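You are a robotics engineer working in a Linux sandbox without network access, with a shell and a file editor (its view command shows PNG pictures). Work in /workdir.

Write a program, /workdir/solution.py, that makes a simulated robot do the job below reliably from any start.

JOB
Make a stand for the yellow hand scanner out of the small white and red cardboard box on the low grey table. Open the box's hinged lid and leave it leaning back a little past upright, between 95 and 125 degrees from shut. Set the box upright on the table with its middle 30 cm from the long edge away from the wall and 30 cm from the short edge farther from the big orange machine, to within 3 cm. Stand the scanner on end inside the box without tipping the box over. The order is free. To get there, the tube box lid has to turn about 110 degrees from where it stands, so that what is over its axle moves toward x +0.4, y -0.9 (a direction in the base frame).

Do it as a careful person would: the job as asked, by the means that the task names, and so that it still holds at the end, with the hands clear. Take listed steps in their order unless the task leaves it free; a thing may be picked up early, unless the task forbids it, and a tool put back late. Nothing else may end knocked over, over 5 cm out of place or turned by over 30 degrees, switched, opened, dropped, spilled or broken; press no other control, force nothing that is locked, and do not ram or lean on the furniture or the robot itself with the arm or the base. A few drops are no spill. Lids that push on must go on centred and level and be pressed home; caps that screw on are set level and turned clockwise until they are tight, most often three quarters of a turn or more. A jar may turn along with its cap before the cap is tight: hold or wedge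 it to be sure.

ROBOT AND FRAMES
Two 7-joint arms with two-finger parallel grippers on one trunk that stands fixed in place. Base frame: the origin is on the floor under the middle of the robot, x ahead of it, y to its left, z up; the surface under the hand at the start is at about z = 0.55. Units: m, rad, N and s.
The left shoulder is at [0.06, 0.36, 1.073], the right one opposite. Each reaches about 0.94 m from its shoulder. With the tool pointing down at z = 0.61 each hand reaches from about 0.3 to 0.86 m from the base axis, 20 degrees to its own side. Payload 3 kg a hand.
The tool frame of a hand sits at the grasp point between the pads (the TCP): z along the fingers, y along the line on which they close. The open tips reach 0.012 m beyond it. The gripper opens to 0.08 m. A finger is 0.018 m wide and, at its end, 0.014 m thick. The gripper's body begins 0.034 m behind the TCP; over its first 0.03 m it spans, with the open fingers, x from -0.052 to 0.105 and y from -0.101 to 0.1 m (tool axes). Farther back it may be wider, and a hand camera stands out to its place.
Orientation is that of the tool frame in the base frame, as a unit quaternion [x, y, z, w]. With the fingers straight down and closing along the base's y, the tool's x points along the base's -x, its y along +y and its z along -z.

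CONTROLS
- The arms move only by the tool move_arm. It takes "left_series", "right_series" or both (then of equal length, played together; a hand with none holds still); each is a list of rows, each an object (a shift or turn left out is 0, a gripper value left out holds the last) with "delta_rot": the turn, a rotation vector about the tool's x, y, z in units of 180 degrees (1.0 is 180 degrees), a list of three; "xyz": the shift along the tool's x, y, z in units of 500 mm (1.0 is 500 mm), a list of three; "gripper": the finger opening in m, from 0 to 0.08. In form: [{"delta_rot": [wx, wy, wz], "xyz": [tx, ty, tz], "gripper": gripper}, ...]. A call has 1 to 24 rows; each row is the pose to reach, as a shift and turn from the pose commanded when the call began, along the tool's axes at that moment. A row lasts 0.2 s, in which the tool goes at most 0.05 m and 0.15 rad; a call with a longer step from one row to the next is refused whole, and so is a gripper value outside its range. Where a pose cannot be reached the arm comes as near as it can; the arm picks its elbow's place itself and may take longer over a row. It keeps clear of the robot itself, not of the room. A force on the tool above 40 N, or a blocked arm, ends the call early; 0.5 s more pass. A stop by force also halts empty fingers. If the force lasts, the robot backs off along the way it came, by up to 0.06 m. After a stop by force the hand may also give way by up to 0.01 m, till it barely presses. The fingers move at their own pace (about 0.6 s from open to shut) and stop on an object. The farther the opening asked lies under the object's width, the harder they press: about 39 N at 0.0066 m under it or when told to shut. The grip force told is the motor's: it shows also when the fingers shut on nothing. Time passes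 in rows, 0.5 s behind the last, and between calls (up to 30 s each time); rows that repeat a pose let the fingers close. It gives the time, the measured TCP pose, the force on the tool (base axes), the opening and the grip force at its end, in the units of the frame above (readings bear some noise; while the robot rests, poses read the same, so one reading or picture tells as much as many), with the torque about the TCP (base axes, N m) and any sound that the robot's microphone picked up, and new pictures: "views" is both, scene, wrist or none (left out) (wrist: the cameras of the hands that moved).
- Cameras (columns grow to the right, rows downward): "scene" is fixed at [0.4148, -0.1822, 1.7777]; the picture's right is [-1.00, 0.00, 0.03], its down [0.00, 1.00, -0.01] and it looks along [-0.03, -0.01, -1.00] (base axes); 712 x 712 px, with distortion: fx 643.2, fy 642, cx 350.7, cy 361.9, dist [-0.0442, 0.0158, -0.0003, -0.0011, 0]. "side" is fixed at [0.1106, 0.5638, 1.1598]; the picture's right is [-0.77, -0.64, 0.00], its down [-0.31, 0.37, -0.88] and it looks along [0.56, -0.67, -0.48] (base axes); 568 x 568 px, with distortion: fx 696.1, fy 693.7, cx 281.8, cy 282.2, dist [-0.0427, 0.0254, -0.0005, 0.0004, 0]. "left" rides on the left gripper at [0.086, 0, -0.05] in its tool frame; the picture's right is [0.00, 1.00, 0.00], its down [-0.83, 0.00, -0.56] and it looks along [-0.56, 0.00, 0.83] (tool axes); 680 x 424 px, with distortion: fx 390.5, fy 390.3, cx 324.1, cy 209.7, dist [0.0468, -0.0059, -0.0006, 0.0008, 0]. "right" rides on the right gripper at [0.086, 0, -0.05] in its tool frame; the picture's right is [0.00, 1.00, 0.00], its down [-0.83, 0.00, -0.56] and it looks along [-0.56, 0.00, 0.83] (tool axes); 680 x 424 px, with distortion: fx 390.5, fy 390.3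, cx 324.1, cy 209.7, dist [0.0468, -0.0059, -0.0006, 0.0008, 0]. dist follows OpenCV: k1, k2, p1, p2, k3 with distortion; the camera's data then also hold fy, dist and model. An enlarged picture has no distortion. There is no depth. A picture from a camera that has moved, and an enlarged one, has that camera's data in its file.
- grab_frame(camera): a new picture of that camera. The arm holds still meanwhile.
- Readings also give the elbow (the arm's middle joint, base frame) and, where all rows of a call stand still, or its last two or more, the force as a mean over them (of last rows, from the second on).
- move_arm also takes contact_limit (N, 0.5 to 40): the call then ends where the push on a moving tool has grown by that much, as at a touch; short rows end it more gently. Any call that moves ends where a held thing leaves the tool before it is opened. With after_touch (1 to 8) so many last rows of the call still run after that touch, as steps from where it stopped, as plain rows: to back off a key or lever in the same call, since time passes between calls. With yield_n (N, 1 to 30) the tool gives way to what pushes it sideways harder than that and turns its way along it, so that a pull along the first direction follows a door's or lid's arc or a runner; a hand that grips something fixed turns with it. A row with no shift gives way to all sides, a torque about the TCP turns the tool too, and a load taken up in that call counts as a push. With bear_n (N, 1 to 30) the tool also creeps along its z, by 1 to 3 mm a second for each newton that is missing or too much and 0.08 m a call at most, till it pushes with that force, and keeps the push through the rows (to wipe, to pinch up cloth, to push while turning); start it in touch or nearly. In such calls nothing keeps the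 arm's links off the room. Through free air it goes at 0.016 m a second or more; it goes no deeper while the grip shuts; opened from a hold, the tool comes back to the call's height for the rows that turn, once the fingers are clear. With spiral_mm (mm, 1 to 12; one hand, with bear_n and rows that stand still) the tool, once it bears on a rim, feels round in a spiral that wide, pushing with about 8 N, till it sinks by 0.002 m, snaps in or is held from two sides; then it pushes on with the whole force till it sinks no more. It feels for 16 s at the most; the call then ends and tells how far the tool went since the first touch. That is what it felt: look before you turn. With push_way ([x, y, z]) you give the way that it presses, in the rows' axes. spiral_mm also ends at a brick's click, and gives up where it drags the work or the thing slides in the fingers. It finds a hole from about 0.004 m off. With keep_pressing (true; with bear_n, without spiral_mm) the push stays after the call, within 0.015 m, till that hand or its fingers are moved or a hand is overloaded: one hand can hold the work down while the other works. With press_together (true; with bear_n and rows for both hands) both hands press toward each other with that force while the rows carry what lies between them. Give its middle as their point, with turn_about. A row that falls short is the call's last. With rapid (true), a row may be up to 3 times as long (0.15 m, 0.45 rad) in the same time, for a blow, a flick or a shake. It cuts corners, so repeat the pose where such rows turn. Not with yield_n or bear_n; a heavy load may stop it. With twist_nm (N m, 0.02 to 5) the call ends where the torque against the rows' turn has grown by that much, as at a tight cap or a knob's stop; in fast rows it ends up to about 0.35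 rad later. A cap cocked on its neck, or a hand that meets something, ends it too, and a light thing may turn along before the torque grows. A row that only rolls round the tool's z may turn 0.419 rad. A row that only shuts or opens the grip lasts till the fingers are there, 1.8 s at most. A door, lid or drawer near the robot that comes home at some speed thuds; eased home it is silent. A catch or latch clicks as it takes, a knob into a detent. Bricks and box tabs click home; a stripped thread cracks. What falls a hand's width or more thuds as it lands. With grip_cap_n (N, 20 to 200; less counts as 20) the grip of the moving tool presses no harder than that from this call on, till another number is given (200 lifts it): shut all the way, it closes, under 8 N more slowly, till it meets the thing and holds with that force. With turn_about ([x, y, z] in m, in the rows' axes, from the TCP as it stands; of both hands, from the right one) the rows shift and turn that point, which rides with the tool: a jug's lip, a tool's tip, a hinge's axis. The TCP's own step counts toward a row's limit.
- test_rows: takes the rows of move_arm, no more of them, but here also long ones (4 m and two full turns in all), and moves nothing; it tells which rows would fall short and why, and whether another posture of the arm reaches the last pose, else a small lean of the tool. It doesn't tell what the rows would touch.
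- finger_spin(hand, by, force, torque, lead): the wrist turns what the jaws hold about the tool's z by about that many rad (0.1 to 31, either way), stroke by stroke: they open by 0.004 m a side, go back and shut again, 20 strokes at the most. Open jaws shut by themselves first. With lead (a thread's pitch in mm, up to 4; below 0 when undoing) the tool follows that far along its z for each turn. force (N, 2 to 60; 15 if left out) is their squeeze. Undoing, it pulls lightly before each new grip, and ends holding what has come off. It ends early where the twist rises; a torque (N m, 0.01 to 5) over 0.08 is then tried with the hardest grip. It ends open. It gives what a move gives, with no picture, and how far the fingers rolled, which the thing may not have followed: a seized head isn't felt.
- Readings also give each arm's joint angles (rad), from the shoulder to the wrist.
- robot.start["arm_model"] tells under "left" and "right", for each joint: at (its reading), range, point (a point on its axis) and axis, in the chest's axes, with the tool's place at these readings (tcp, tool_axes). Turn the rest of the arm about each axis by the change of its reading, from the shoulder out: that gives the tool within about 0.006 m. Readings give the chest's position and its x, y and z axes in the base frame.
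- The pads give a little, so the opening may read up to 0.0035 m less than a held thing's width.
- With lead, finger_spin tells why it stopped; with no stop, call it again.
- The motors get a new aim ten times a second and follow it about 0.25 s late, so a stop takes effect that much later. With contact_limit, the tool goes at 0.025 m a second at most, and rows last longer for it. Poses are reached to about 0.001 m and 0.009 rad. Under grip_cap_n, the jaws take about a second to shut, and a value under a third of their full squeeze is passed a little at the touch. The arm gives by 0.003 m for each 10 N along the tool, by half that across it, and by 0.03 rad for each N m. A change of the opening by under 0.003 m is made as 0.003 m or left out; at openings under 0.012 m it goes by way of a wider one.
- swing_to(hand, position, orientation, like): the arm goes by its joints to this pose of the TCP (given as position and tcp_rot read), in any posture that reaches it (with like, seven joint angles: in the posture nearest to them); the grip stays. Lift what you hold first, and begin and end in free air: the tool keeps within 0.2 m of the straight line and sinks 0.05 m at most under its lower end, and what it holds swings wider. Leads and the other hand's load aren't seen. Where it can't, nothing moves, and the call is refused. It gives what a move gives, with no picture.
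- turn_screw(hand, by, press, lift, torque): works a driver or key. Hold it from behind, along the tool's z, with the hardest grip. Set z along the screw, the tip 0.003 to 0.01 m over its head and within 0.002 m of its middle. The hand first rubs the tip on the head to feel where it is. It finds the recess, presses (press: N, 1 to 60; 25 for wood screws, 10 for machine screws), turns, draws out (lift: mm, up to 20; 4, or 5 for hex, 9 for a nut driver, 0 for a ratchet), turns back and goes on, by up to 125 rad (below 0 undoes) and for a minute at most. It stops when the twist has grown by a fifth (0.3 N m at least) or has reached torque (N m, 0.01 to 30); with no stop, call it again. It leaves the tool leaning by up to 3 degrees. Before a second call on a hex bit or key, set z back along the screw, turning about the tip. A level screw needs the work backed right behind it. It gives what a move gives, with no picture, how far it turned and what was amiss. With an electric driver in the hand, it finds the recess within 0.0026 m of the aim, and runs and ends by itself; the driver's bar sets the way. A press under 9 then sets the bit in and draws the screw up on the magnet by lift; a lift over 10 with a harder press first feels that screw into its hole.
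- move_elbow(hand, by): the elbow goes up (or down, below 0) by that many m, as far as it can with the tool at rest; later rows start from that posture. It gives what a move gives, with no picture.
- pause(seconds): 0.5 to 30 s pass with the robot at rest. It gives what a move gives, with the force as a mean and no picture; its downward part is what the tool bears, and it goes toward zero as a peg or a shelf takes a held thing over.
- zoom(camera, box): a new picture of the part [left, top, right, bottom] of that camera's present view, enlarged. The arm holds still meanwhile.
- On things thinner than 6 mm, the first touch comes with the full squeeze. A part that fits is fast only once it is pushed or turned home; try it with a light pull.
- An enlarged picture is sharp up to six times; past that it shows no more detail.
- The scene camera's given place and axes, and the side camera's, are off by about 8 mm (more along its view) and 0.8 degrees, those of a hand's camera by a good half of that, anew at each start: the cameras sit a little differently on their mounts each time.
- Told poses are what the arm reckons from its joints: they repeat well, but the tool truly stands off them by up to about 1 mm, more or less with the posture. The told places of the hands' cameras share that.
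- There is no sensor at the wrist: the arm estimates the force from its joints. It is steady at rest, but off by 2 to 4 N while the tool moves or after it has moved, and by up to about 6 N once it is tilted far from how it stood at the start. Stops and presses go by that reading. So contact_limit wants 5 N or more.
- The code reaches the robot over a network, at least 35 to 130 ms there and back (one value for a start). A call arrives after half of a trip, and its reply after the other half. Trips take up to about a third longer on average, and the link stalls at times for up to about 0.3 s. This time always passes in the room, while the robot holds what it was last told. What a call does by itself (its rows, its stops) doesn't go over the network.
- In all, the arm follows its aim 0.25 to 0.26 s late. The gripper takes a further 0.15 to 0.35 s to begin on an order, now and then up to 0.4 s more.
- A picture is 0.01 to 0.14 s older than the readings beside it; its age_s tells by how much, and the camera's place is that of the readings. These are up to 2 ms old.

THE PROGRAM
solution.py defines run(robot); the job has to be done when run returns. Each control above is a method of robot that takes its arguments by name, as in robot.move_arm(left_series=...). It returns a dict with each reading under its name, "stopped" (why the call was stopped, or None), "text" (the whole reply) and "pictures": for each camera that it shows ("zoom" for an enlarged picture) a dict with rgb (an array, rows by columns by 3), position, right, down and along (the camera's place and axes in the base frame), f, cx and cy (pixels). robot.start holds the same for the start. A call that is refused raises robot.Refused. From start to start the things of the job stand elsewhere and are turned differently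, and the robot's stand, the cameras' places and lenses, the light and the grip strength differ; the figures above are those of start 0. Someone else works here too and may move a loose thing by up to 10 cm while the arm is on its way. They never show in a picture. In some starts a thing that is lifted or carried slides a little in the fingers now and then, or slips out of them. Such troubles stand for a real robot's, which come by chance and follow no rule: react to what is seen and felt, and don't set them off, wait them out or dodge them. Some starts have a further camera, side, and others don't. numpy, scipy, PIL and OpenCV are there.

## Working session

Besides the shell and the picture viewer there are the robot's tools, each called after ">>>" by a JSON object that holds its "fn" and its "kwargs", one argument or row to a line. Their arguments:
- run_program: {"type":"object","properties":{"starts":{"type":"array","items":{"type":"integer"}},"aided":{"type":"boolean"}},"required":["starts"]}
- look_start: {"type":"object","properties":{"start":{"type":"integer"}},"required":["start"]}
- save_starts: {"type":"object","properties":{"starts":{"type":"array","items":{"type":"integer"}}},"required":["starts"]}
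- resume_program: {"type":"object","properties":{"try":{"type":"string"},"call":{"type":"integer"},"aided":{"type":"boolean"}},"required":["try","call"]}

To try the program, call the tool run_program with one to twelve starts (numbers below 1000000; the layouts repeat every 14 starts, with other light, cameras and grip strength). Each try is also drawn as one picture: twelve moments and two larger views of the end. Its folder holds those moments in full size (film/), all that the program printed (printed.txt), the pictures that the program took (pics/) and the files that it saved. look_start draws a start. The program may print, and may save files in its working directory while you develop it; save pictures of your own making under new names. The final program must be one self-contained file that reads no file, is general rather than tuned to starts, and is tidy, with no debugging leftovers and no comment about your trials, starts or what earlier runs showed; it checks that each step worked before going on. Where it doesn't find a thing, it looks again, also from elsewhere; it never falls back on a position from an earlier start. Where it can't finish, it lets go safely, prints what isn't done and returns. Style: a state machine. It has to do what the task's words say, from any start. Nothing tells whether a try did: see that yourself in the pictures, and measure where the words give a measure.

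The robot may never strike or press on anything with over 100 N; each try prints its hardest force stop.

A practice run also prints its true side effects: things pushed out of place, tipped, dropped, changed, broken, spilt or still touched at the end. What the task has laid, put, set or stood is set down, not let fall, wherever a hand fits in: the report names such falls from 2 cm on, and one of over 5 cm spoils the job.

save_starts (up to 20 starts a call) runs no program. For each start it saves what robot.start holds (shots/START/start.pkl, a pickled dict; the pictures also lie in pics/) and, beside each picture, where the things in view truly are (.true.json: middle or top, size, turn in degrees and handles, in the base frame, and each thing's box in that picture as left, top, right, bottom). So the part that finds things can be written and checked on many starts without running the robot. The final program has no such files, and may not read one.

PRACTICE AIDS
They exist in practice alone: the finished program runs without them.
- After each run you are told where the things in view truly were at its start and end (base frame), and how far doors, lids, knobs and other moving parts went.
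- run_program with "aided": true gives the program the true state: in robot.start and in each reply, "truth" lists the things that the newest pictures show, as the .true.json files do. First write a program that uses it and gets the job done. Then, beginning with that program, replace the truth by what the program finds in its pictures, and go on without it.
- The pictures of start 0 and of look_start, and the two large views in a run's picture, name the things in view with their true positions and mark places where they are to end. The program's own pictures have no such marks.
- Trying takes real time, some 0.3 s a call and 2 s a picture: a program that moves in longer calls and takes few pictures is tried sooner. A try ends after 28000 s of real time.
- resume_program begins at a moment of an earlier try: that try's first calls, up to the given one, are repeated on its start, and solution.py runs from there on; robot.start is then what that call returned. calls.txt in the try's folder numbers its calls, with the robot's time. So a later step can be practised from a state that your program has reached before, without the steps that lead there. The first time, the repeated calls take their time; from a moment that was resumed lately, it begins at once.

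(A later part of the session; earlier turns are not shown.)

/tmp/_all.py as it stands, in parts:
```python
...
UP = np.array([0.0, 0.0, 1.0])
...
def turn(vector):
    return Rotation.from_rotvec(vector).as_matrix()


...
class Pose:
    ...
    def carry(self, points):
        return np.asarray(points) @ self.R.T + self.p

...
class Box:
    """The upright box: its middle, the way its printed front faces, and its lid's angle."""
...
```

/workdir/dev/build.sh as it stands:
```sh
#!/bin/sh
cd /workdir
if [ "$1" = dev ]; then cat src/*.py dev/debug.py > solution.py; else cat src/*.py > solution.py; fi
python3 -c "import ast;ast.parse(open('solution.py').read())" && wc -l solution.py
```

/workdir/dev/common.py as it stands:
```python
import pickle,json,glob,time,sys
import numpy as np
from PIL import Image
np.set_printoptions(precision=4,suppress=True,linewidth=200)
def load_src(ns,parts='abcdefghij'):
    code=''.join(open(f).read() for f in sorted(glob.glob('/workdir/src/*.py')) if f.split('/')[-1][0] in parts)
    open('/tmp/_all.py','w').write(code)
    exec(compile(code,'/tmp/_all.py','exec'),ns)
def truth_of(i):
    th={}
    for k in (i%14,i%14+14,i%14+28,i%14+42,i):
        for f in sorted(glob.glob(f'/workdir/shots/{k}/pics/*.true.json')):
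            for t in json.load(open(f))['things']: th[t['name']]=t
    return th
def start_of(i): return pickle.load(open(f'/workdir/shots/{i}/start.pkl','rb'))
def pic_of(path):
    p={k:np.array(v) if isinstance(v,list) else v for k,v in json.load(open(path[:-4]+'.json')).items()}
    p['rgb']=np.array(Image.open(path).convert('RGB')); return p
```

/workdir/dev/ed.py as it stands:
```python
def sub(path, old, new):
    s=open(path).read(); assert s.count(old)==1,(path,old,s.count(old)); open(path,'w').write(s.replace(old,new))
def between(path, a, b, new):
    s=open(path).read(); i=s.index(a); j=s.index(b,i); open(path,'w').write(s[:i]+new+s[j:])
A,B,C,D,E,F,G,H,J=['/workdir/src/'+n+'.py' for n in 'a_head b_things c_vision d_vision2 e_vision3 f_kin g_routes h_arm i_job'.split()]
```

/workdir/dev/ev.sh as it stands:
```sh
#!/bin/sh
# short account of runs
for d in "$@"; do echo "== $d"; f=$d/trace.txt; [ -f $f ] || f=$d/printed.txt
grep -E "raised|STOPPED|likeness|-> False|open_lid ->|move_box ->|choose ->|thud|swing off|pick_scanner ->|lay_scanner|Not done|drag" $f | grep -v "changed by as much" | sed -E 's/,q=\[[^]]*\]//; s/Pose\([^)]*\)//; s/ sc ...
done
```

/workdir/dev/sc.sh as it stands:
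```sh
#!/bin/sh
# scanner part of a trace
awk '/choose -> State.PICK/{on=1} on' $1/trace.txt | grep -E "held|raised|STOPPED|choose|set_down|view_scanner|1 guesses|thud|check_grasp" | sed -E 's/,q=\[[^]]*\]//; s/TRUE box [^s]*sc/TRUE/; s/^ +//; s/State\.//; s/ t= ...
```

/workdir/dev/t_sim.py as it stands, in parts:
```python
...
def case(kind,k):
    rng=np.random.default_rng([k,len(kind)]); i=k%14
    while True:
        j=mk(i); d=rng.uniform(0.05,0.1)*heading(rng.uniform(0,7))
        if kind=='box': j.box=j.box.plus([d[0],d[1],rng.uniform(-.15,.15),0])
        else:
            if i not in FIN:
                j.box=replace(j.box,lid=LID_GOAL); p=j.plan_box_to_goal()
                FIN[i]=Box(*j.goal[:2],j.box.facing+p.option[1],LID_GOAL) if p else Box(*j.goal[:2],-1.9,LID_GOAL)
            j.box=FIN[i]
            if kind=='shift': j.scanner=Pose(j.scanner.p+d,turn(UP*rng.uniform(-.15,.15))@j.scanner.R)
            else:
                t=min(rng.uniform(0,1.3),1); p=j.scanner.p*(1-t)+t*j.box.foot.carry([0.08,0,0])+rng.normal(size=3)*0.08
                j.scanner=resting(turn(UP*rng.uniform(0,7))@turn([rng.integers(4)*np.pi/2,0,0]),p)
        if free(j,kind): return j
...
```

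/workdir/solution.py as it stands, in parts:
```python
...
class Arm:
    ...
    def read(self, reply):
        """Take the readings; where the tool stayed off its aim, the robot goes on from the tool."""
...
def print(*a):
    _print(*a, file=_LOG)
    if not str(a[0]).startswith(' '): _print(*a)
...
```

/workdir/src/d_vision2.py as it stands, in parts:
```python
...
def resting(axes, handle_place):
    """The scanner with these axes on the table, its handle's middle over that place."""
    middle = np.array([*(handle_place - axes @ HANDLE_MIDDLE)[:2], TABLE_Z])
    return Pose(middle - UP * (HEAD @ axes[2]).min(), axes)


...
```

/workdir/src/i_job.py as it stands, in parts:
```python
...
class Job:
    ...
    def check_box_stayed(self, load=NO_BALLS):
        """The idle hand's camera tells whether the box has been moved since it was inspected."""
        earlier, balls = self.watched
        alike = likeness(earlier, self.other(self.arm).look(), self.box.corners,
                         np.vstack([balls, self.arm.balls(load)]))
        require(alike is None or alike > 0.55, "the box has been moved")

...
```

>>> {"fn": "run_program", "kwargs": {
  "starts": [34,35,36,37,38,39,40,41],
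  "aided": true
}}

```text
start 34: the program ran to its end; ended at 198 s after 126 calls; force stops 0; side effects: none; picture: runs/015_start34/film.png
truly, at the start (base frame, m): tube box lid middle [0.609, -0.228, 0.646], turned to -0.0 degrees (shut 0.0, open 150.0); tube box middle [0.609, -0.227, 0.597], turned -16.0 degrees; low table top [0.6, -0.18, 0.55], turned -180.0 degrees; hand scanner middle [0.418, 0.028, 0.568], turned -105.0 degrees; banded blank bundle middle [0.781, -0.439, 1.03], turned -88.0 degrees; banded blank bundle middle [0.789, -0.437, 0.966], turned -87.0 degrees; banded blank bundle middle [0.789, -0.463, 0.902], turned -94.0 degrees; banded blank bundle middle [0.785, -0.433, 1.094], turned -87.0 degrees; banded blank bundle middle [0.788, -0.457, 0.838], turned -92.0 degrees; scanner button middle [0.417, 0.023, 0.582], slid to -0.0 (shut 0.0, open 0.003); banded blank bundle middle [0.42, -0.405, 0.587], turned -102.0 degrees; banded blank bundle middle [0.78, -0.467, 0.774], turned -90.0 degrees; banded blank bundle middle [0.79, -0.458, 0.71], turned -90.0 degrees
truly, at the end (base frame, m): tube box lid middle [0.629, 0.028, 0.692], turned to 121.4 degrees (shut 0.0, open 150.0); tube box middle [0.6, -0.051, 0.597], turned -20.0 degrees; low table top [0.6, -0.18, 0.55], turned -180.0 degrees; hand scanner middle [0.599, -0.056, 0.632], turned 71.0 degrees; tubebox top [0.6, -0.051, 0.553], turned -20.0 degrees; banded blank bundle middle [0.781, -0.439, 1.03], turned -88.0 degrees; tube filler air valve middle [0.28, -0.865, 0.934], turned to 90.0 degrees (shut 0.0, open 90.0); banded blank bundle middle [0.789, -0.437, 0.966], turned -87.0 degrees; banded blank bundle middle [0.785, -0.433, 1.094], turned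 -87.0 degrees; banded blank bundle middle [0.789, -0.463, 0.902], turned -94.0 degrees; banded blank bundle middle [0.4, -0.825, 0.745], turned -176.0 degrees; banded blank bundle middle [0.788, -0.457, 0.838], turned -92.0 degrees; banded blank bundle middle [0.42, -0.405, 0.587], turned -102.0 degrees; banded blank bundle middle [0.78, -0.467, 0.774], turned -90.0 degrees
truly, parts that move: tube box lid turns from 0 (shut) to 150 (open) degrees: -0 at the start, -0 to 121.4 on the way, 121.4 at the end; scanner button slides from 0 (shut) to 3 (open) mm: -0 at the start, -0 to -0 on the way, -0 at the end; tube filler air valve turns from 0 (shut) to 90 (open) degrees: 90 at the start, 90 to 90 on the way, 90 at the end
Setback in DRAG_BOX: the box has been moved
FAULT drop over 4 [ 0.5967 -0.0617  0.8022]
Setback in STAND_SCANNER: the scanner is not in the hand
Done: the scanner stands in the open box, and the box is at its place.

start 35: the program ran to its end; ended at 263 s after 171 calls; force stops 0; side effects: none; picture: runs/015_start35/film.png
truly, at the start (base frame, m): tube box lid middle [0.387, -0.028, 0.646], turned to -0.0 degrees (shut 0.0, open 150.0); tube box middle [0.387, -0.029, 0.597], turned 178.0 degrees; low table top [0.6, -0.18, 0.55], turned 180.0 degrees; hand scanner middle [0.53, 0.138, 0.568], turned 75.0 degrees; banded blank bundle middle [0.781, -0.44, 1.03], turned -88.0 degrees; banded blank bundle middle [0.789, -0.438, 0.966], turned -87.0 degrees; banded blank bundle middle [0.784, -0.433, 1.094], turned -87.0 degrees; banded blank bundle middle [0.788, -0.463, 0.902], turned -94.0 degrees; banded blank bundle middle [0.788, -0.458, 0.838], turned -92.0 degrees; banded blank bundle middle [0.42,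 -0.405, 0.587], turned -102.0 degrees; scanner button middle [0.531, 0.143, 0.582], slid to -0.0 (shut 0.0, open 0.003); banded blank bundle middle [0.78, -0.467, 0.774], turned -90.0 degrees
truly, at the end (base frame, m): tube box lid middle [0.607, -0.124, 0.697], turned to 108.3 degrees (shut 0.0, open 150.0); tube box middle [0.591, -0.054, 0.597], turned -167.0 degrees; low table top [0.6, -0.18, 0.55], turned 180.0 degrees; hand scanner middle [0.592, -0.055, 0.632], turned 103.0 degrees; tubebox top [0.591, -0.054, 0.553], turned -167.0 degrees; banded blank bundle middle [0.781, -0.44, 1.03], turned -88.0 degrees; tube filler air valve middle [0.28, -0.865, 0.934], turned to 90.0 degrees (shut 0.0, open 90.0); banded blank bundle middle [0.789, -0.438, 0.966], turned -87.0 degrees; banded blank bundle middle [0.784, -0.433, 1.094], turned -87.0 degrees; banded blank bundle middle [0.788, -0.463, 0.902], turned -94.0 degrees; banded blank bundle middle [0.4, -0.825, 0.745], turned -176.0 degrees; banded blank bundle middle [0.788, -0.458, 0.838], turned -92.0 degrees; banded blank bundle middle [0.42, -0.405, 0.587], turned -102.0 degrees; banded blank bundle middle [0.78, -0.467, 0.774], turned -90.0 degrees
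truly, parts that move: tube box lid turns from 0 (shut) to 150 (open) degrees: -0 at the start, -0 to 108.4 on the way, 108.3 at the end; scanner button slides from 0 (shut) to 3 (open) mm: -0 at the start, -0 to -0 on the way, -0 at the end; tube filler air valve turns from 0 (shut) to 90 (open) degrees: 90 at the start, 90 to 90 on the way, 90 at the end
Setback in PICK_SCANNER: the scanner has been moved
FAULT drop front 3 [0.5929 0.0275 0.8022]
Setback in STAND_SCANNER: the scanner is not in the hand
Done: the scanner stands in the open box, and the box is at its place.

start 36: the program ran to its end; ended at 287 s after 178 calls; force stops 0; side effects: none; picture: runs/015_start36/film.png
truly, at the start (base frame, m): tube box lid middle [0.368, -0.222, 0.646], turned to -0.0 degrees (shut 0.0, open 150.0); tube box middle [0.367, -0.222, 0.597], turned 101.0 degrees; low table top [0.6, -0.23, 0.55], turned -180.0 degrees; hand scanner middle [0.433, 0.137, 0.568], turned 172.0 degrees; banded blank bundle middle [0.42, -0.455, 0.587], turned -102.0 degrees; banded blank bundle middle [0.789, -0.513, 0.902], turned -94.0 degrees; banded blank bundle middle [0.788, -0.507, 0.838], turned -92.0 degrees; banded blank bundle middle [0.789, -0.487, 0.966], turned -87.0 degrees; banded blank bundle middle [0.781, -0.489, 1.03], turned -88.0 degrees; banded blank bundle middle [0.78, -0.517, 0.774], turned -90.0 degrees; scanner button middle [0.428, 0.138, 0.582], slid to -0.0 (shut 0.0, open 0.003); banded blank bundle middle [0.785, -0.483, 1.094], turned -87.0 degrees; banded blank bundle middle [0.79, -0.508, 0.71], turned -90.0 degrees; banded blank bundle middle [0.779, -0.51, 0.646], turned -93.0 degrees; banded blank bundle middle [0.4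, -0.875, 0.745], turned -176.0 degrees
truly, at the end (base frame, m): tube box lid middle [0.559, -0.169, 0.697], turned to 109.5 degrees (shut 0.0, open 150.0); tube box middle [0.597, -0.106, 0.597], turned 149.0 degrees; low table top [0.6, -0.23, 0.55], turned -180.0 degrees; hand scanner middle [0.607, -0.088, 0.632], turned 80.0 degrees; tubebox top [0.597, -0.106, 0.553], turned 149.0 degrees; banded blank bundle middle [0.781, -0.489, 1.03], turned -88.0 degrees; banded blank bundle middle [0.789, -0.487, 0.966], turned -87.0 degrees; banded blank bundle middle [0.785, -0.483, 1.094], turned -87.0 degrees; banded blank bundle middle [0.789, -0.513, 0.902], turned -94.0 degrees; banded blank bundle middle [0.42, -0.455, 0.587], turned -102.0 degrees; banded blank bundle middle [0.788, -0.507, 0.838], turned -92.0 degrees; tube filler air valve middle [0.28, -0.915, 0.934], turned to 90.0 degrees (shut 0.0, open 90.0); banded blank bundle middle [0.78, -0.517, 0.774], turned -90.0 degrees
truly, parts that move: tube box lid turns from 0 (shut) to 150 (open) degrees: -0 at the start, -0 to 109.5 on the way, 109.5 at the end; scanner button slides from 0 (shut) to 3 (open) mm: -0 at the start, -0 to -0 on the way, -0 at the end; tube filler air valve turns from 0 (shut) to 90 (open) degrees: 90 at the start, 90 to 90 on the way, 90 at the end
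Setback in DRAG_BOX: the fingers did not meet the lid
FAULT drop swing 1 [0.5357 0.0748 0.6546]
Setback in STAND_SCANNER: the arm was stopped on its way
Done: the scanner stands in the open box, and the box is at its place.

start 37: the program ran to its end; ended at 235 s after 149 calls; force stops 0; side effects: none; picture: runs/015_start37/film.png
truly, at the start (base frame, m): tube box lid middle [0.427, -0.17, 0.646], turned to -0.0 degrees (shut 0.0, open 150.0); tube box middle [0.427, -0.169, 0.597], turned -8.0 degrees; low table top [0.6, -0.23, 0.55], turned -180.0 degrees; hand scanner middle [0.362, 0.041, 0.568], turned 7.0 degrees; banded blank bundle middle [0.42, -0.455, 0.587], turned -102.0 degrees; banded blank bundle middle [0.781, -0.489, 1.03], turned -88.0 degrees; banded blank bundle middle [0.789, -0.487, 0.966], turned -87.0 degrees; banded blank bundle middle [0.789, -0.513, 0.902], turned -94.0 degrees; banded blank bundle middle [0.785, -0.483, 1.094], turned -87.0 degrees; banded blank bundle middle [0.788, -0.507, 0.838], turned -92.0 degrees; banded blank bundle middle [0.78, -0.517, 0.774], turned -90.0 degrees
truly, at the end (base frame, m): tube box lid middle [0.629, -0.034, 0.697], turned to 110.3 degrees (shut 0.0, open 150.0); tube box middle [0.599, -0.102, 0.597], turned -24.0 degrees; low table top [0.6, -0.23, 0.55], turned -180.0 degrees; hand scanner middle [0.598, -0.102, 0.632], turned 157.0 degrees; tubebox top [0.599, -0.102, 0.553], turned -24.0 degrees; banded blank bundle middle [0.781, -0.489, 1.03], turned -88.0 degrees; banded blank bundle middle [0.789, -0.487, 0.966], turned -87.0 degrees; banded blank bundle middle [0.785, -0.483, 1.094], turned -87.0 degrees; banded blank bundle middle [0.789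, -0.513, 0.902], turned -94.0 degrees; banded blank bundle middle [0.42, -0.455, 0.587], turned -102.0 degrees; banded blank bundle middle [0.788, -0.507, 0.838], turned -92.0 degrees; tube filler air valve middle [0.28, -0.915, 0.934], turned to 90.0 degrees (shut 0.0, open 90.0); banded blank bundle middle [0.78, -0.517, 0.774], turned -90.0 degrees
truly, parts that move: tube box lid turns from 0 (shut) to 150 (open) degrees: -0 at the start, -0 to 110.3 on the way, 110.3 at the end; tube filler air valve turns from 0 (shut) to 90 (open) degrees: 90 at the start, 90 to 90 on the way, 90 at the end; scanner button slides from 0 (shut) to 3 (open) mm: -0 at the start, -0 to -0 on the way, -0 at the end
Setback in OPEN_LID: the box has been moved
FAULT drop front 3 [ 0.5626 -0.1855  0.8022]
Setback in STAND_SCANNER: the scanner is not in the hand
Done: the scanner stands in the open box, and the box is at its place.

start 38: the program ran to its end; ended at 178 s after 112 calls; force stops 0; side effects: none; picture: runs/015_start38/film.png
truly, at the start (base frame, m): tube box lid middle [0.678, -0.038, 0.646], turned to -0.0 degrees (shut 0.0, open 150.0); tube box middle [0.678, -0.039, 0.597], turned -176.0 degrees; low table top [0.6, -0.28, 0.55], turned 180.0 degrees; hand scanner middle [0.446, 0.013, 0.568], turned -141.0 degrees; scanner button middle [0.442, 0.01, 0.582], slid to -0.0 (shut 0.0, open 0.003); banded blank bundle middle [0.789, -0.538, 0.966], turned -87.0 degrees; banded blank bundle middle [0.781, -0.54, 1.03], turned -88.0 degrees; banded blank bundle middle [0.788, -0.563, 0.902], turned -94.0 degrees; banded blank bundle middle [0.42, -0.505, 0.587], turned -102.0 degrees; banded blank bundle middle [0.788, -0.558, 0.838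], turned -92.0 degrees; banded blank bundle middle [0.784, -0.533, 1.094], turned -87.0 degrees; banded blank bundle middle [0.78, -0.567, 0.774], turned -90.0 degrees
truly, at the end (base frame, m): tube box lid middle [0.584, -0.222, 0.697], turned to 108.9 degrees (shut 0.0, open 150.0); tube box middle [0.601, -0.151, 0.597], turned 167.0 degrees; low table top [0.6, -0.28, 0.55], turned 180.0 degrees; hand scanner middle [0.599, -0.148, 0.632], turned 40.0 degrees; tubebox top [0.601, -0.151, 0.553], turned 167.0 degrees; banded blank bundle middle [0.781, -0.54, 1.03], turned -88.0 degrees; banded blank bundle middle [0.789, -0.538, 0.966], turned -87.0 degrees; banded blank bundle middle [0.784, -0.533, 1.094], turned -87.0 degrees; banded blank bundle middle [0.788, -0.563, 0.902], turned -94.0 degrees; banded blank bundle middle [0.42, -0.505, 0.587], turned -102.0 degrees; banded blank bundle middle [0.788, -0.558, 0.838], turned -92.0 degrees; banded blank bundle middle [0.78, -0.567, 0.774], turned -90.0 degrees
truly, parts that move: tube box lid turns from 0 (shut) to 150 (open) degrees: -0 at the start, -0 to 108.9 on the way, 108.9 at the end; scanner button slides from 0 (shut) to 3 (open) mm: -0 at the start, -0 to -0 on the way, -0 at the end
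Setback in PICK_SCANNER: the scanner has been moved
FAULT drop over 4 [ 0.6006 -0.1481  0.8019]
Setback in STAND_SCANNER: the scanner is not in the hand
Done: the scanner stands in the open box, and the box is at its place.

start 39: the program ran to its end; ended at 417 s after 257 calls; force stops 0; side effects: none; picture: runs/015_start39/film.png
truly, at the start (base frame, m): tube box lid middle [0.408, -0.039, 0.646], turned to -0.0 degrees (shut 0.0, open 150.0); tube box middle [0.407, -0.04, 0.597], turned 137.0 degrees; low table top [0.6, -0.23, 0.55], turned 180.0 degrees; hand scanner middle [0.669, 0.11, 0.568], turned 116.0 degrees; banded blank bundle middle [0.789, -0.488, 0.966], turned -87.0 degrees; banded blank bundle middle [0.788, -0.508, 0.838], turned -92.0 degrees; banded blank bundle middle [0.788, -0.513, 0.902], turned -94.0 degrees; banded blank bundle middle [0.781, -0.49, 1.03], turned -88.0 degrees; banded blank bundle middle [0.78, -0.517, 0.774], turned -90.0 degrees; banded blank bundle middle [0.79, -0.508, 0.71], turned -90.0 degrees; banded blank bundle middle [0.784, -0.483, 1.094], turned -87.0 degrees; banded blank bundle middle [0.779, -0.511, 0.646], turned -93.0 degrees; scanner button middle [0.667, 0.114, 0.582], slid to -0.0 (shut 0.0, open 0.003); banded blank bundle middle [0.42, -0.455, 0.587], turned -102.0 degrees; banded blank bundle middle [0.784, -0.523, 0.582], turned -88.0 degrees
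truly, at the end (base frame, m): tube box lid middle [0.564, -0.164, 0.697], turned to 109.8 degrees (shut 0.0, open 150.0); tube box middle [0.601, -0.1, 0.597], turned 150.0 degrees; low table top [0.6, -0.23, 0.55], turned 180.0 degrees; hand scanner middle [0.602, -0.096, 0.632], turned 58.0 degrees; tubebox top [0.601, -0.1, 0.553], turned 150.0 degrees; banded blank bundle middle [0.781, -0.49, 1.03], turned -88.0 degrees; banded blank bundle middle [0.789, -0.488, 0.966], turned -87.0 degrees; banded blank bundle middle [0.784, -0.483, 1.094], turned -87.0 degrees; banded blank bundle middle [0.788, -0.513, 0.902], turned -94.0 degrees; banded blank bundle middle [0.42, -0.455, 0.587], turned -102.0 degrees; banded blank bundle middle [0.788, -0.508, 0.838], turned -92.0 degrees; tube filler air valve middle [0.28, -0.915, 0.934], turned to 90.0 degrees (shut 0.0, open 90.0); banded blank bundle middle [0.78, -0.517, 0.774], turned -90.0 degrees
truly, parts that move: tube box lid turns from 0 (shut) to 150 (open) degrees: -0 at the start, -0 to 109.8 on the way, 109.8 at the end; scanner button slides from 0 (shut) to 3 (open) mm: -0 at the start, -0 to -0 on the way, -0 at the end; tube filler air valve turns from 0 (shut) to 90 (open) degrees: 90 at the start, 90 to 90 on the way, 90 at the end
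Setback in OPEN_LID: the box has been moved
FAULT drop swing 3 [ 0.5997 -0.0004  0.7313]
Setback in STAND_SCANNER: the arm was stopped on its way
Done: the scanner stands in the open box, and the box is at its place.

start 40: the program ran to its end; ended at 341 s after 210 calls; force stops 0; side effects: none; picture: runs/015_start40/film.png
truly, at the start (base frame, m): tube box lid middle [0.609, -0.109, 0.646], turned to -0.0 degrees (shut 0.0, open 150.0); tube box middle [0.608, -0.108, 0.597], turned 31.0 degrees; low table top [0.65, -0.18, 0.55], turned -180.0 degrees; hand scanner middle [0.477, 0.182, 0.568], turned 117.0 degrees; banded blank bundle middle [0.839, -0.437, 0.966], turned -87.0 degrees; banded blank bundle middle [0.831, -0.439, 1.03], turned -88.0 degrees; banded blank bundle middle [0.839, -0.463, 0.902], turned -94.0 degrees; banded blank bundle middle [0.838, -0.457, 0.838], turned -92.0 degrees; banded blank bundle middle [0.835, -0.433, 1.094], turned -87.0 degrees; banded blank bundle middle [0.83, -0.467, 0.774], turned -90.0 degrees; banded blank bundle middle [0.47, -0.405, 0.587], turned -102.0 degrees; banded blank bundle middle [0.84, -0.458, 0.71], turned -90.0 degrees; scanner button middle [0.475, 0.186, 0.582], slid to -0.0 (shut 0.0, open 0.003); banded blank bundle middle [0.829, -0.46, 0.646], turned -93.0 degrees
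truly, at the end (base frame, m): tube box lid middle [0.624, -0.112, 0.698], turned to 104.2 degrees (shut 0.0, open 150.0); tube box middle [0.652, -0.049, 0.597], turned 155.0 degrees; low table top [0.65, -0.18, 0.55], turned -180.0 degrees; hand scanner middle [0.648, -0.053, 0.632], turned -108.0 degrees; tubebox top [0.652, -0.049, 0.553], turned 155.0 degrees; tube filler air valve middle [0.33, -0.865, 0.934], turned to 90.0 degrees (shut 0.0, open 90.0); banded blank bundle middle [0.45, -0.825, 0.745], turned -176.0 degrees; banded blank bundle middle [0.47, -0.405, 0.587], turned -102.0 degrees; banded blank bundle middle [0.831, -0.439, 1.03], turned -88.0 degrees; banded blank bundle middle [0.839, -0.437, 0.966], turned -87.0 degrees; banded blank bundle middle [0.835, -0.433, 1.094], turned -87.0 degrees
truly, parts that move: tube box lid turns from 0 (shut) to 150 (open) degrees: -0 at the start, -0 to 104.9 on the way, 104.2 at the end; scanner button slides from 0 (shut) to 3 (open) mm: -0 at the start, -0 to 0.2 on the way, -0 at the end; tube filler air valve turns from 0 (shut) to 90 (open) degrees: 90 at the start, 90 to 90 on the way, 90 at the end
FAULT drop swing 4 [0.6774 0.014  0.8025]
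Setback in STAND_SCANNER: the arm was stopped on its way
Setback in PICK_SCANNER: the scanner slid in the fingers
Done: the scanner stands in the open box, and the box is at its place.

start 41: the program ran to its end; ended at 184 s after 121 calls; force stops 0; side effects: none; picture: runs/015_start41/film.png
truly, at the start (base frame, m): tube box lid middle [0.626, -0.066, 0.646], turned to -0.0 degrees (shut 0.0, open 150.0); tube box middle [0.626, -0.065, 0.597], turned 18.0 degrees; low table top [0.55, -0.28, 0.55], turned -180.0 degrees; hand scanner middle [0.409, 0.002, 0.568], turned -26.0 degrees; banded blank bundle middle [0.739, -0.537, 0.966], turned -87.0 degrees; banded blank bundle middle [0.731, -0.539, 1.03], turned -88.0 degrees; banded blank bundle middle [0.739, -0.563, 0.902], turned -94.0 degrees; banded blank bundle middle [0.738, -0.557, 0.838], turned -92.0 degrees; banded blank bundle middle [0.735, -0.533, 1.094], turned -87.0 degrees; banded blank bundle middle [0.73, -0.567, 0.774], turned -90.0 degrees; banded blank bundle middle [0.74, -0.558, 0.71], turned -90.0 degrees; banded blank bundle middle [0.729, -0.56, 0.646], turned -93.0 degrees; banded blank bundle middle [0.37, -0.505, 0.587], turned -102.0 degrees; banded blank bundle middle [0.734, -0.573, 0.582], turned -88.0 degrees
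truly, at the end (base frame, m): tube box lid middle [0.587, -0.084, 0.696], turned to 110.9 degrees (shut 0.0, open 150.0); tube box middle [0.552, -0.15, 0.597], turned -27.0 degrees; low table top [0.55, -0.28, 0.55], turned -180.0 degrees; hand scanner middle [0.546, -0.159, 0.632], turned 175.0 degrees; tubebox top [0.552, -0.15, 0.553], turned -27.0 degrees; banded blank bundle middle [0.731, -0.539, 1.03], turned -88.0 degrees; banded blank bundle middle [0.739, -0.537, 0.966], turned -87.0 degrees; banded blank bundle middle [0.735, -0.533, 1.094], turned -87.0 degrees; banded blank bundle middle [0.739, -0.563, 0.902], turned -94.0 degrees; banded blank bundle middle [0.738, -0.557, 0.838], turned -92.0 degrees; banded blank bundle middle [0.73, -0.567, 0.774], turned -90.0 degrees; banded blank bundle middle [0.37, -0.505, 0.587], turned -102.0 degrees
truly, parts that move: tube box lid turns from 0 (shut) to 150 (open) degrees: -0 at the start, -0 to 110.9 on the way, 110.9 at the end; scanner button slides from 0 (shut) to 3 (open) mm: -0 at the start, -0 to -0 on the way, -0 at the end
Setback in PICK_SCANNER: the scanner did not come up
FAULT drop over 1 [ 0.5459 -0.1585  0.8023]
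Setback in STAND_SCANNER: the scanner is not in the hand
Done: the scanner stands in the open box, and the box is at its place.
```

```bash
cd /workdir && dev/ev.sh runs/015_start36 runs/015_start41 runs/015_start34; grep -n -B8 -A6 "did not meet" runs/015_start36/trace.txt | cut -c1-260 | head -50; dev/sc.sh runs/015_start41 30 200; cat runs/015_start36/calls.txt | sed -n 20,45p | cut -c1-200
```

```text
== runs/015_start36
[3] choose -> INSPECT Plan(0.95,left,['[ 0.4848 -0.1336  0.55  ]', '1.571', '0.000']) (1.7s)
[26] choose -> DRAG_BOX Plan(0.59,left,['[ 0.481  -0.1257  0.55  ]', '3.665', '0.000']) (0.9s)
L0.563 [31] drag_box raised the fingers did not meet the lid
[45] choose -> INSPECT Plan(0.42,right,['0.698', 'False']) (9.2s)
[61] choose -> OPEN_LID Plan(0.07,right,['0.698', 'False']) (0.1s)
L0.973 L0.967 [72] open_lid -> INSPECT  (21.6s)
[83] choose -> MOVE_BOX Plan(1.37,right,['[ 0.5969 -0.1052  0.55  ]', '0.791', '((0.05275, 0), -1.5707963267948966)', '0.010']) (11.0s)
L0.999 L0.836 [96] move_box -> INSPECT  (24.7s)
[111] choose -> INSPECT Plan(0.96,left,['']) (3.5s)
[120] choose -> PICK_SCANNER Plan(0.27,left,['']) (1.3s)
[128] pick_scanner -> STAND_SCANNER  (9.1s)
[131] stand_scanner raised the arm was stopped on its way
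[141] choose -> PICK_SCANNER Plan(1.40,left,['']) (1.1s)
[149] pick_scanner -> STAND_SCANNER  (10.1s)
L0.972 L0.972 [175] choose -> CLEAR_HANDS Plan(1.40,left,['']) (0.0s)
L0.985 == runs/015_start41
[3] choose -> INSPECT Plan(0.51,right,['0.698', 'False']) (0.6s)
[22] choose -> OPEN_LID Plan(0.13,right,['0.698', 'False']) (0.2s)
L0.993 L0.963 [33] open_lid -> INSPECT  (17.3s)
[40] choose -> MOVE_BOX Plan(1.30,right,['[ 0.55  -0.152  0.55 ]', '-0.794', '((0.012, -0.05475), 0)', '0.010']) (9.0s)
L0.991 L0.970 [52] move_box -> INSPECT  (20.1s)
[59] choose -> PICK_SCANNER Plan(1.10,right,['']) (3.5s)
call 67 move_arm STOPPED stopped in row 5 (right hand): the held thing left the tool; the commanded pose is now the measured one
[67] pick_scanner raised the scanner did not come up
[78] choose -> PICK_SCANNER Plan(1.11,right,['']) (1.7s)
[86] pick_scanner -> STAND_SCANNER  (9.9s)
L0.959 L0.922 call 98 heard: thud
[99] check_grasp raised the scanner is not in the hand
[99] stand_scanner raised the scanner is not in the hand
[116] choose -> CLEAR_HANDS Plan(1.11,right,['']) (0.0s)
L0.988 == runs/015_start34
[3] choose -> INSPECT Plan(1.47,right,['0.698', 'False']) (0.3s)
[22] choose -> DRAG_BOX Plan(0.24,right,['[ 0.6356 -0.0788  0.55  ]', '2.618', '0.000']) (0.9s)
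L0.183 [26] drag_box raised the box has been moved
[34] choose -> DRAG_BOX Plan(0.56,right,['[ 0.5893 -0.1023  0.55  ]', '4.189', '0.349']) (2.3s)
L0.961 [41] drag_box -> INSPECT  (14.2s)
[48] choose -> OPEN_LID Plan(0.30,right,['0.698', 'False']) (0.3s)
L0.991 L0.963 [59] open_lid -> INSPECT  (26.5s)
[66] choose -> MOVE_BOX Plan(1.16,right,['[ 0.5995 -0.0502  0.55  ]', '-0.088', '((0.05275, 0), -1.5707963267948966)', '0.010']) (15.2s)
L0.983 L0.927 [78] move_box -> INSPECT  (24.1s)
[85] choose -> PICK_SCANNER Plan(0.85,right,['']) (2.1s)
[93] pick_scanner -> STAND_SCANNER  (10.1s)
L0.977 L0.967 call 103 heard: thud
[104] check_grasp raised the scanner is not in the hand
[104] stand_scanner raised the scanner is not in the hand
[121] choose -> CLEAR_HANDS Plan(0.85,right,['']) (0.0s)
L0.983 11-       find_table seen 0.32
12-  [19 t=35.1] measure_edges -> None goal [ 0.5969 -0.1052  0.55  ] yaw -1.0 (5.1s)
13-       best_scanner 1 views, 16 guesses: 0.999 Pose([0.4334 0.1363 0.568 ],x=[-0.99   0.142  0.   ],z=[0. 0. 1.])
14-  [22 t=37.9] view_scanner -> None Pose([0.4334 0.1363 0.568 ],x=[-0.99   0.142  0.   ],z=[0. 0. 1.]) TRUE box [0.367, -0.222, 0.597] f=11 tilt 0 lid -0.0 sc [0.433, 0.137, 0.568] yaw 172.0 tilt 0 (2.6s)
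15-  [25 t=41.7] spot_box -> 0.9807216 m=0.98 Box(0.3661,-0.2221,f=10.3,lid=0.0) TRUE box [0.367, -0.222, 0.597] f=11 tilt 0 lid -0.0 sc [0.433, 0.137, 0.568] yaw 172.0 tilt 0 (0.3s)
16-  [26 t=41.7] inspect -> State.CHOOSE  (31.8s)
17-  [26 t=41.7] choose -> State.DRAG_BOX Plan(0.59,left,q=[ 1.53  0.78 -0.48  1.75  0.51  0.74  1.3 ],['[ 0.481  -0.1257  0.55  ]', '3.665', '0.000']) (0.9s)
18-       likeness 0.563
19:  [31] drag_box raised the fingers did not meet the lid
20:Setback in DRAG_BOX: the fingers did not meet the lid
21-  [32 t=52.7] recover -> State.INSPECT  (2.3s)
22-       best_scanner 1 views, 16 guesses: 0.977 Pose([0.4334 0.1364 0.568 ],x=[-0.99   0.142  0.   ],z=[0. 0. 1.])
23-  [35 t=55.9] view_scanner -> None Pose([0.4334 0.1364 0.568 ],x=[-0.99   0.142  0.   ],z=[0. 0. 1.]) TRUE box [0.46, -0.213, 0.597] f=14 tilt 0 lid -0.0 sc [0.433, 0.137, 0.568] yaw 172.0 tilt 0 (4.1s)
24-       find_box Box(0.4587,-0.2141,f=13.6,lid=-0.1) 0.98
25-  [38 t=59.6] spot_box -> 0.980744 m=0.98 Box(0.4586,-0.2141,f=13.6,lid=0.0) TRUE box [0.46, -0.213, 0.597] f=14 tilt 0 lid -0.0 sc [0.433, 0.137, 0.568] yaw 172.0 tilt 0 (9.5s)
26-  [39 t=59.6] inspect -> State.CHOOSE  (22.8s)
[59] choose -> PICK_SCANNER Plan(1.10,right,['Pose([-0.055  0.    -0.001],x=[0.927 0.    0.375])'])
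best_scanner 1 views, 1 guesses: 0.898 Pose([0.4068 0.0032 0.568 ],x=[ 0.899 -0.438  0.   ])
call 67 move_arm STOPPED stopped in row 5 (right hand): the held thing left the tool; the commanded pose is now the measured one
[67] pick_scanner raised the scanner did not come up
[74] view_scanner Pose([0.4094 0.0023 0.568 ],x=[ 0.9   -0.437  0.   ]) TRUE [0.409, 0.002, 0.568] yaw -26.0 tilt 0
[78] choose -> PICK_SCANNER Plan(1.11,right,['Pose([-0.055  0.    -0.001],x=[0.927 0.    0.375])'])
best_scanner 1 views, 1 guesses: 0.911 Pose([0.4068 0.0029 0.568 ],x=[ 0.899 -0.438  0.   ])
find_grasp held 0.97 dp [-2.1 -0.  -1.1] tilt 22.0>21.9 true dp [ 0.1 -0.7 -0.7] true tilt 0
[86] check_grasp -> 0.000 TRUE [0.409, 0.001, 0.607] yaw -26.0 tilt 0
find_grasp held 0.91 dp [-1.8  0.  -1.4] tilt 22.0>20.2 true dp [-2.5  1.1 -0.4] true tilt 90
[95] check_grasp -> 0.000 TRUE [0.515, -0.223, 0.75] yaw 120.0 tilt 90
call 98 heard: thud
[99] check_grasp raised the scanner is not in the hand
[99] stand_scanner raised the scanner is not in the hand
[112] view_scanner Pose([ 0.5458 -0.1576  0.63  ],x=[-0. -0. -1.]) TRUE [0.546, -0.159, 0.632] yaw 175.0 tilt 90
[116] choose -> CLEAR_HANDS Plan(1.11,right,['Pose([-0.055  0.    -0.001],x=[0.927 0.    0.375])'])
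20 36.8 s swing_to
21 37.9 s swing_to
22 37.9 s grab_frame
23 40.0 s swing_to
24 41.7 s swing_to
25 41.8 s grab_frame
26 42.2 s grab_frame
27 44.1 s swing_to
28 45.3 s swing_to
29 47.7 s move_arm
30 47.8 s grab_frame
31 50.4 s move_arm
32 52.7 s move_arm
33 54.3 s swing_to
34 55.9 s swing_to
35 55.9 s grab_frame
36 57.9 s swing_to
37 59.6 s swing_to
38 59.7 s grab_frame
39 67.6 s grab_frame
40 69.3 s swing_to
41 71.0 s swing_to
42 72.6 s swing_to
43 74.9 s swing_to
44 76.4 s swing_to
45 77.8 s swing_to
```

View /workdir/runs/015_start36/film.png

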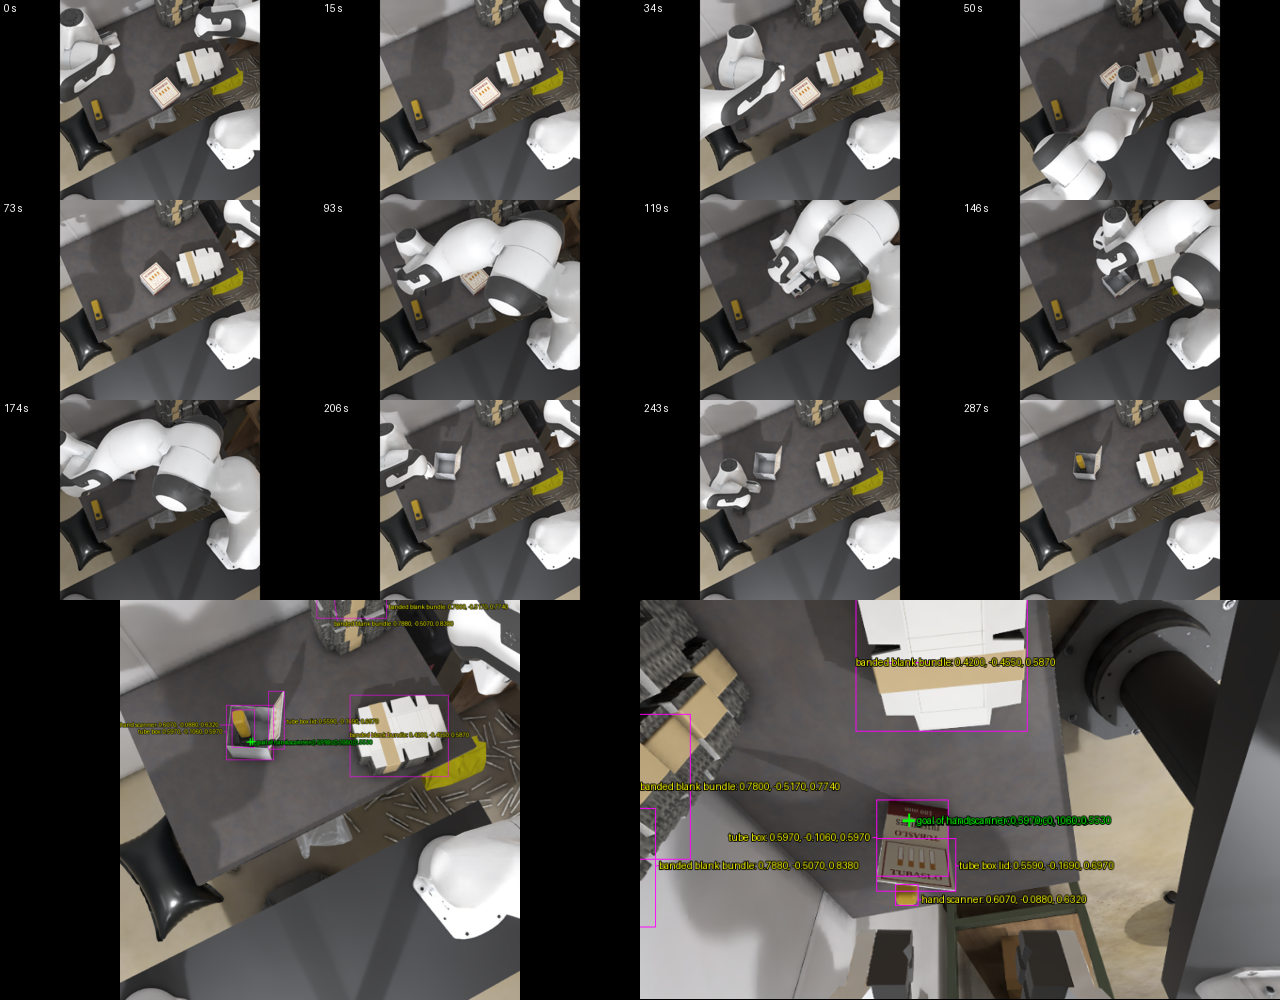

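```bash
cd /workdir && grep -H -A1 "likeness" runs/01[2-5]_*/trace.txt | awk '/likeness/{ if (v!="") print v, f, "ok"; v=$NF; f=$1; next} /^--/{next} { if (v!="") print v, f, (($0 ~ /raised/)?"RAISED":"ok"); v=""}' | sort -n | head -40; grep -h likeness runs/01[2-5]_*/trace.txt | wc -l
```

```text
None runs/012_start7/trace.txt: ok
None runs/013_start15/trace.txt: ok
None runs/013_start21/trace.txt: ok
None runs/014_start29/trace.txt: ok
None runs/015_start35/trace.txt: ok
0.183 runs/015_start34/trace.txt: RAISED
0.563 runs/015_start36/trace.txt: RAISED
0.764 runs/013_start20/trace.txt: ok
0.773 runs/014_start27/trace.txt: ok
0.774 runs/014_start28/trace.txt: ok
0.785 runs/013_start18/trace.txt: ok
0.785 runs/013_start20/trace.txt: ok
0.789 runs/014_start27/trace.txt: ok
0.796 runs/013_start14/trace.txt: ok
0.832 runs/013_start22/trace.txt: ok
0.836 runs/014_start33/trace.txt: ok
0.836 runs/015_start36/trace.txt: ok
0.840 runs/013_start20/trace.txt: ok
0.842 runs/012_start6/trace.txt: ok
0.842 runs/013_start23/trace.txt: ok
0.845 runs/012_start4/trace.txt: ok
0.845 runs/014_start32/trace.txt: ok
0.847 runs/014_start26/trace.txt: ok
0.857 runs/013_start19/trace.txt: ok
0.858 runs/013_start20/trace.txt: ok
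0.868 runs/015_start38/trace.txt: ok
0.870 runs/014_start26/trace.txt: ok
0.870 runs/014_start28/trace.txt: ok
0.871 runs/013_start14/trace.txt: ok
0.878 runs/012_start9/trace.txt: ok
0.881 runs/013_start24/trace.txt: ok
0.881 runs/015_start39/trace.txt: ok
0.883 runs/012_start9/trace.txt: ok
0.883 runs/014_start28/trace.txt: ok
0.885 runs/013_start14/trace.txt: ok
0.888 runs/014_start28/trace.txt: ok
0.892 runs/014_start28/trace.txt: ok
0.893 runs/014_start28/trace.txt: ok
0.895 runs/013_start18/trace.txt: ok
0.897 runs/012_start4/trace.txt: ok
428
```

```bash
cd /workdir && sed -i 's/alike is None or alike > 0.55/alike is None or alike > 0.65/' src/i_job.py && dev/build.sh && awk 'length>100{print FILENAME": "FNR": "length}' src/*.py | wc -l; awk 'length>105{print FILENAME": "FNR": "length}' src/*.py; python3 -m pyflakes solution.py 2>&1 | head; python3 - <<'EOF'
import ast,re
s=open('/workdir/solution.py').read(); t=ast.parse(s)
names=[]
for n in ast.walk(t):
    if isinstance(n,(ast.FunctionDef,ast.ClassDef)): names.append(n.name)
for n in t.body:
    if isinstance(n,ast.Assign):
        for x in n.targets: names+= [y.id for y in ast.walk(x) if isinstance(y,ast.Name)]
    if isinstance(n,(ast.Import,ast.ImportFrom)): names+=[a.asname or a.name for a in n.names]
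print([n for n in names if len(re.findall(r'\b'+n+r'\b',s))<2])
EOF
python3 - <<'EOF'
import sys; sys.path.insert(0,'/workdir/dev')
from common import *
for i in range(14):
    T=truth_of(i); t=T['low table']; t=t.get('top') or t['centre']; b=T['tube box']; s=T['hand scanner']
    print(i,t[:2],'box',b['centre'][:2],np.round([b['centre'][0]-t[0]+.3,b['centre'][1]-t[1]-.43],2),b['yaw'],'sc',s['centre'][:2],np.round([s['centre'][0]-t[0]+.3,s['centre'][1]-t[1]-.43],2),s['yaw'])
EOF
```

```text
1628 solution.py
24
src/b_things.py: 25: 106
src/f_kin.py: 124: 109
src/h_arm.py: 39: 110
python3.13: No module named pyflakes
['run', '__matmul__', '__bool__', '__lt__', 'survey', 'inspect', 'choose', 'drag_box', 'open_lid', 'move_box', 'pick_scanner', 'stand_scanner', 'lay_scanner_aside', 'clear_hands', 'recover', 'give_up']
0 [0.6, -0.28] box [0.447, -0.14] [ 0.15 -0.29] -156.0 sc [0.526, 0.036] [ 0.23 -0.11] -79.0
1 [0.6, -0.18] box [0.492, 0.087] [ 0.19 -0.16] -10.0 sc [0.669, 0.171] [ 0.37 -0.08] 74.0
2 [0.65, -0.18] box [0.504, -0.033] [ 0.15 -0.28] 55.0 sc [0.61, 0.177] [ 0.26 -0.07] -9.0
3 [0.6, -0.23] box [0.593, 0.062] [ 0.29 -0.14] -119.0 sc [0.348, -0.114] [ 0.05 -0.31] 112.0
4 [0.55, -0.28] box [0.642, -0.253] [ 0.39 -0.4 ] -130.0 sc [0.378, 0.068] [ 0.13 -0.08] 47.0
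5 [0.65, -0.23] box [0.579, -0.216] [ 0.23 -0.42] -75.0 sc [0.475, 0.123] [ 0.12 -0.08] 73.0
6 [0.6, -0.18] box [0.609, -0.227] [ 0.31 -0.48] -16.0 sc [0.418, 0.028] [ 0.12 -0.22] -105.0
7 [0.6, -0.18] box [0.387, -0.029] [ 0.09 -0.28] 178.0 sc [0.53, 0.138] [ 0.23 -0.11] 75.0
8 [0.6, -0.23] box [0.367, -0.222] [ 0.07 -0.42] 101.0 sc [0.433, 0.137] [ 0.13 -0.06] 172.0
9 [0.6, -0.23] box [0.427, -0.169] [ 0.13 -0.37] -8.0 sc [0.362, 0.041] [ 0.06 -0.16] 7.0
10 [0.6, -0.28] box [0.678, -0.039] [ 0.38 -0.19] -176.0 sc [0.446, 0.013] [ 0.15 -0.14] -141.0
11 [0.6, -0.23] box [0.407, -0.04] [ 0.11 -0.24] 137.0 sc [0.669, 0.11] [ 0.37 -0.09] 116.0
12 [0.65, -0.18] box [0.608, -0.108] [ 0.26 -0.36] 31.0 sc [0.477, 0.182] [ 0.13 -0.07] 117.0
13 [0.55, -0.28] box [0.626, -0.065] [ 0.38 -0.21] 18.0 sc [0.409, 0.002] [ 0.16 -0.15] -26.0
```

```bash
cd /workdir && cat > /tmp/e3.py <<'EOF'
import sys; sys.path.insert(0,'dev')
from ed import *
sub('dev/t_sim.py',"        if kind=='box':","""        if kind=='rand':
            b=j.table.carry([rng.uniform(.07,.42),-rng.uniform(.08,.5),0]); j.box=Box(*b[:2],rng.uniform(0,7),0.)
            j.scanner=resting(turn(UP*rng.uniform(0,7)),j.table.carry([rng.uniform(.05,.4),-rng.uniform(.05,.45),0]))
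            if np.linalg.norm(j.scanner.p-b)<0.16 or np.linalg.norm(j.scanner.p[:2]-[0,0])>0.72 or np.linalg.norm(b[:2])>0.72: continue
        elif kind=='box':""")
EOF
python3 /tmp/e3.py; (OMP_NUM_THREADS=1 timeout 560 python3 dev/t_sim.py rand "range(0,200,2)" > /tmp/r1.txt 2>&1 & OMP_NUM_THREADS=1 timeout 560 python3 dev/t_sim.py rand "range(1,200,2)" > /tmp/r2.txt 2>&1; wait); wc -l /tmp/r1.txt /tmp/r2.txt; grep -hE "STUCK|LOOP|Error" /tmp/r1.txt /tmp/r2.txt; grep -hE "LAY|DRAG" /tmp/r1.txt /tmp/r2.txt | head -50
```

```text
  10 /tmp/r1.txt
  10 /tmp/r2.txt
  20 total
    self.troubles = (Setback, robot.Refused, ValueError)  # The last: a fit that has no solution.
AttributeError: 'R' object has no attribute 'Refused'
    self.troubles = (Setback, robot.Refused, ValueError)  # The last: a fit that has no solution.
AttributeError: 'R' object has no attribute 'Refused'
```

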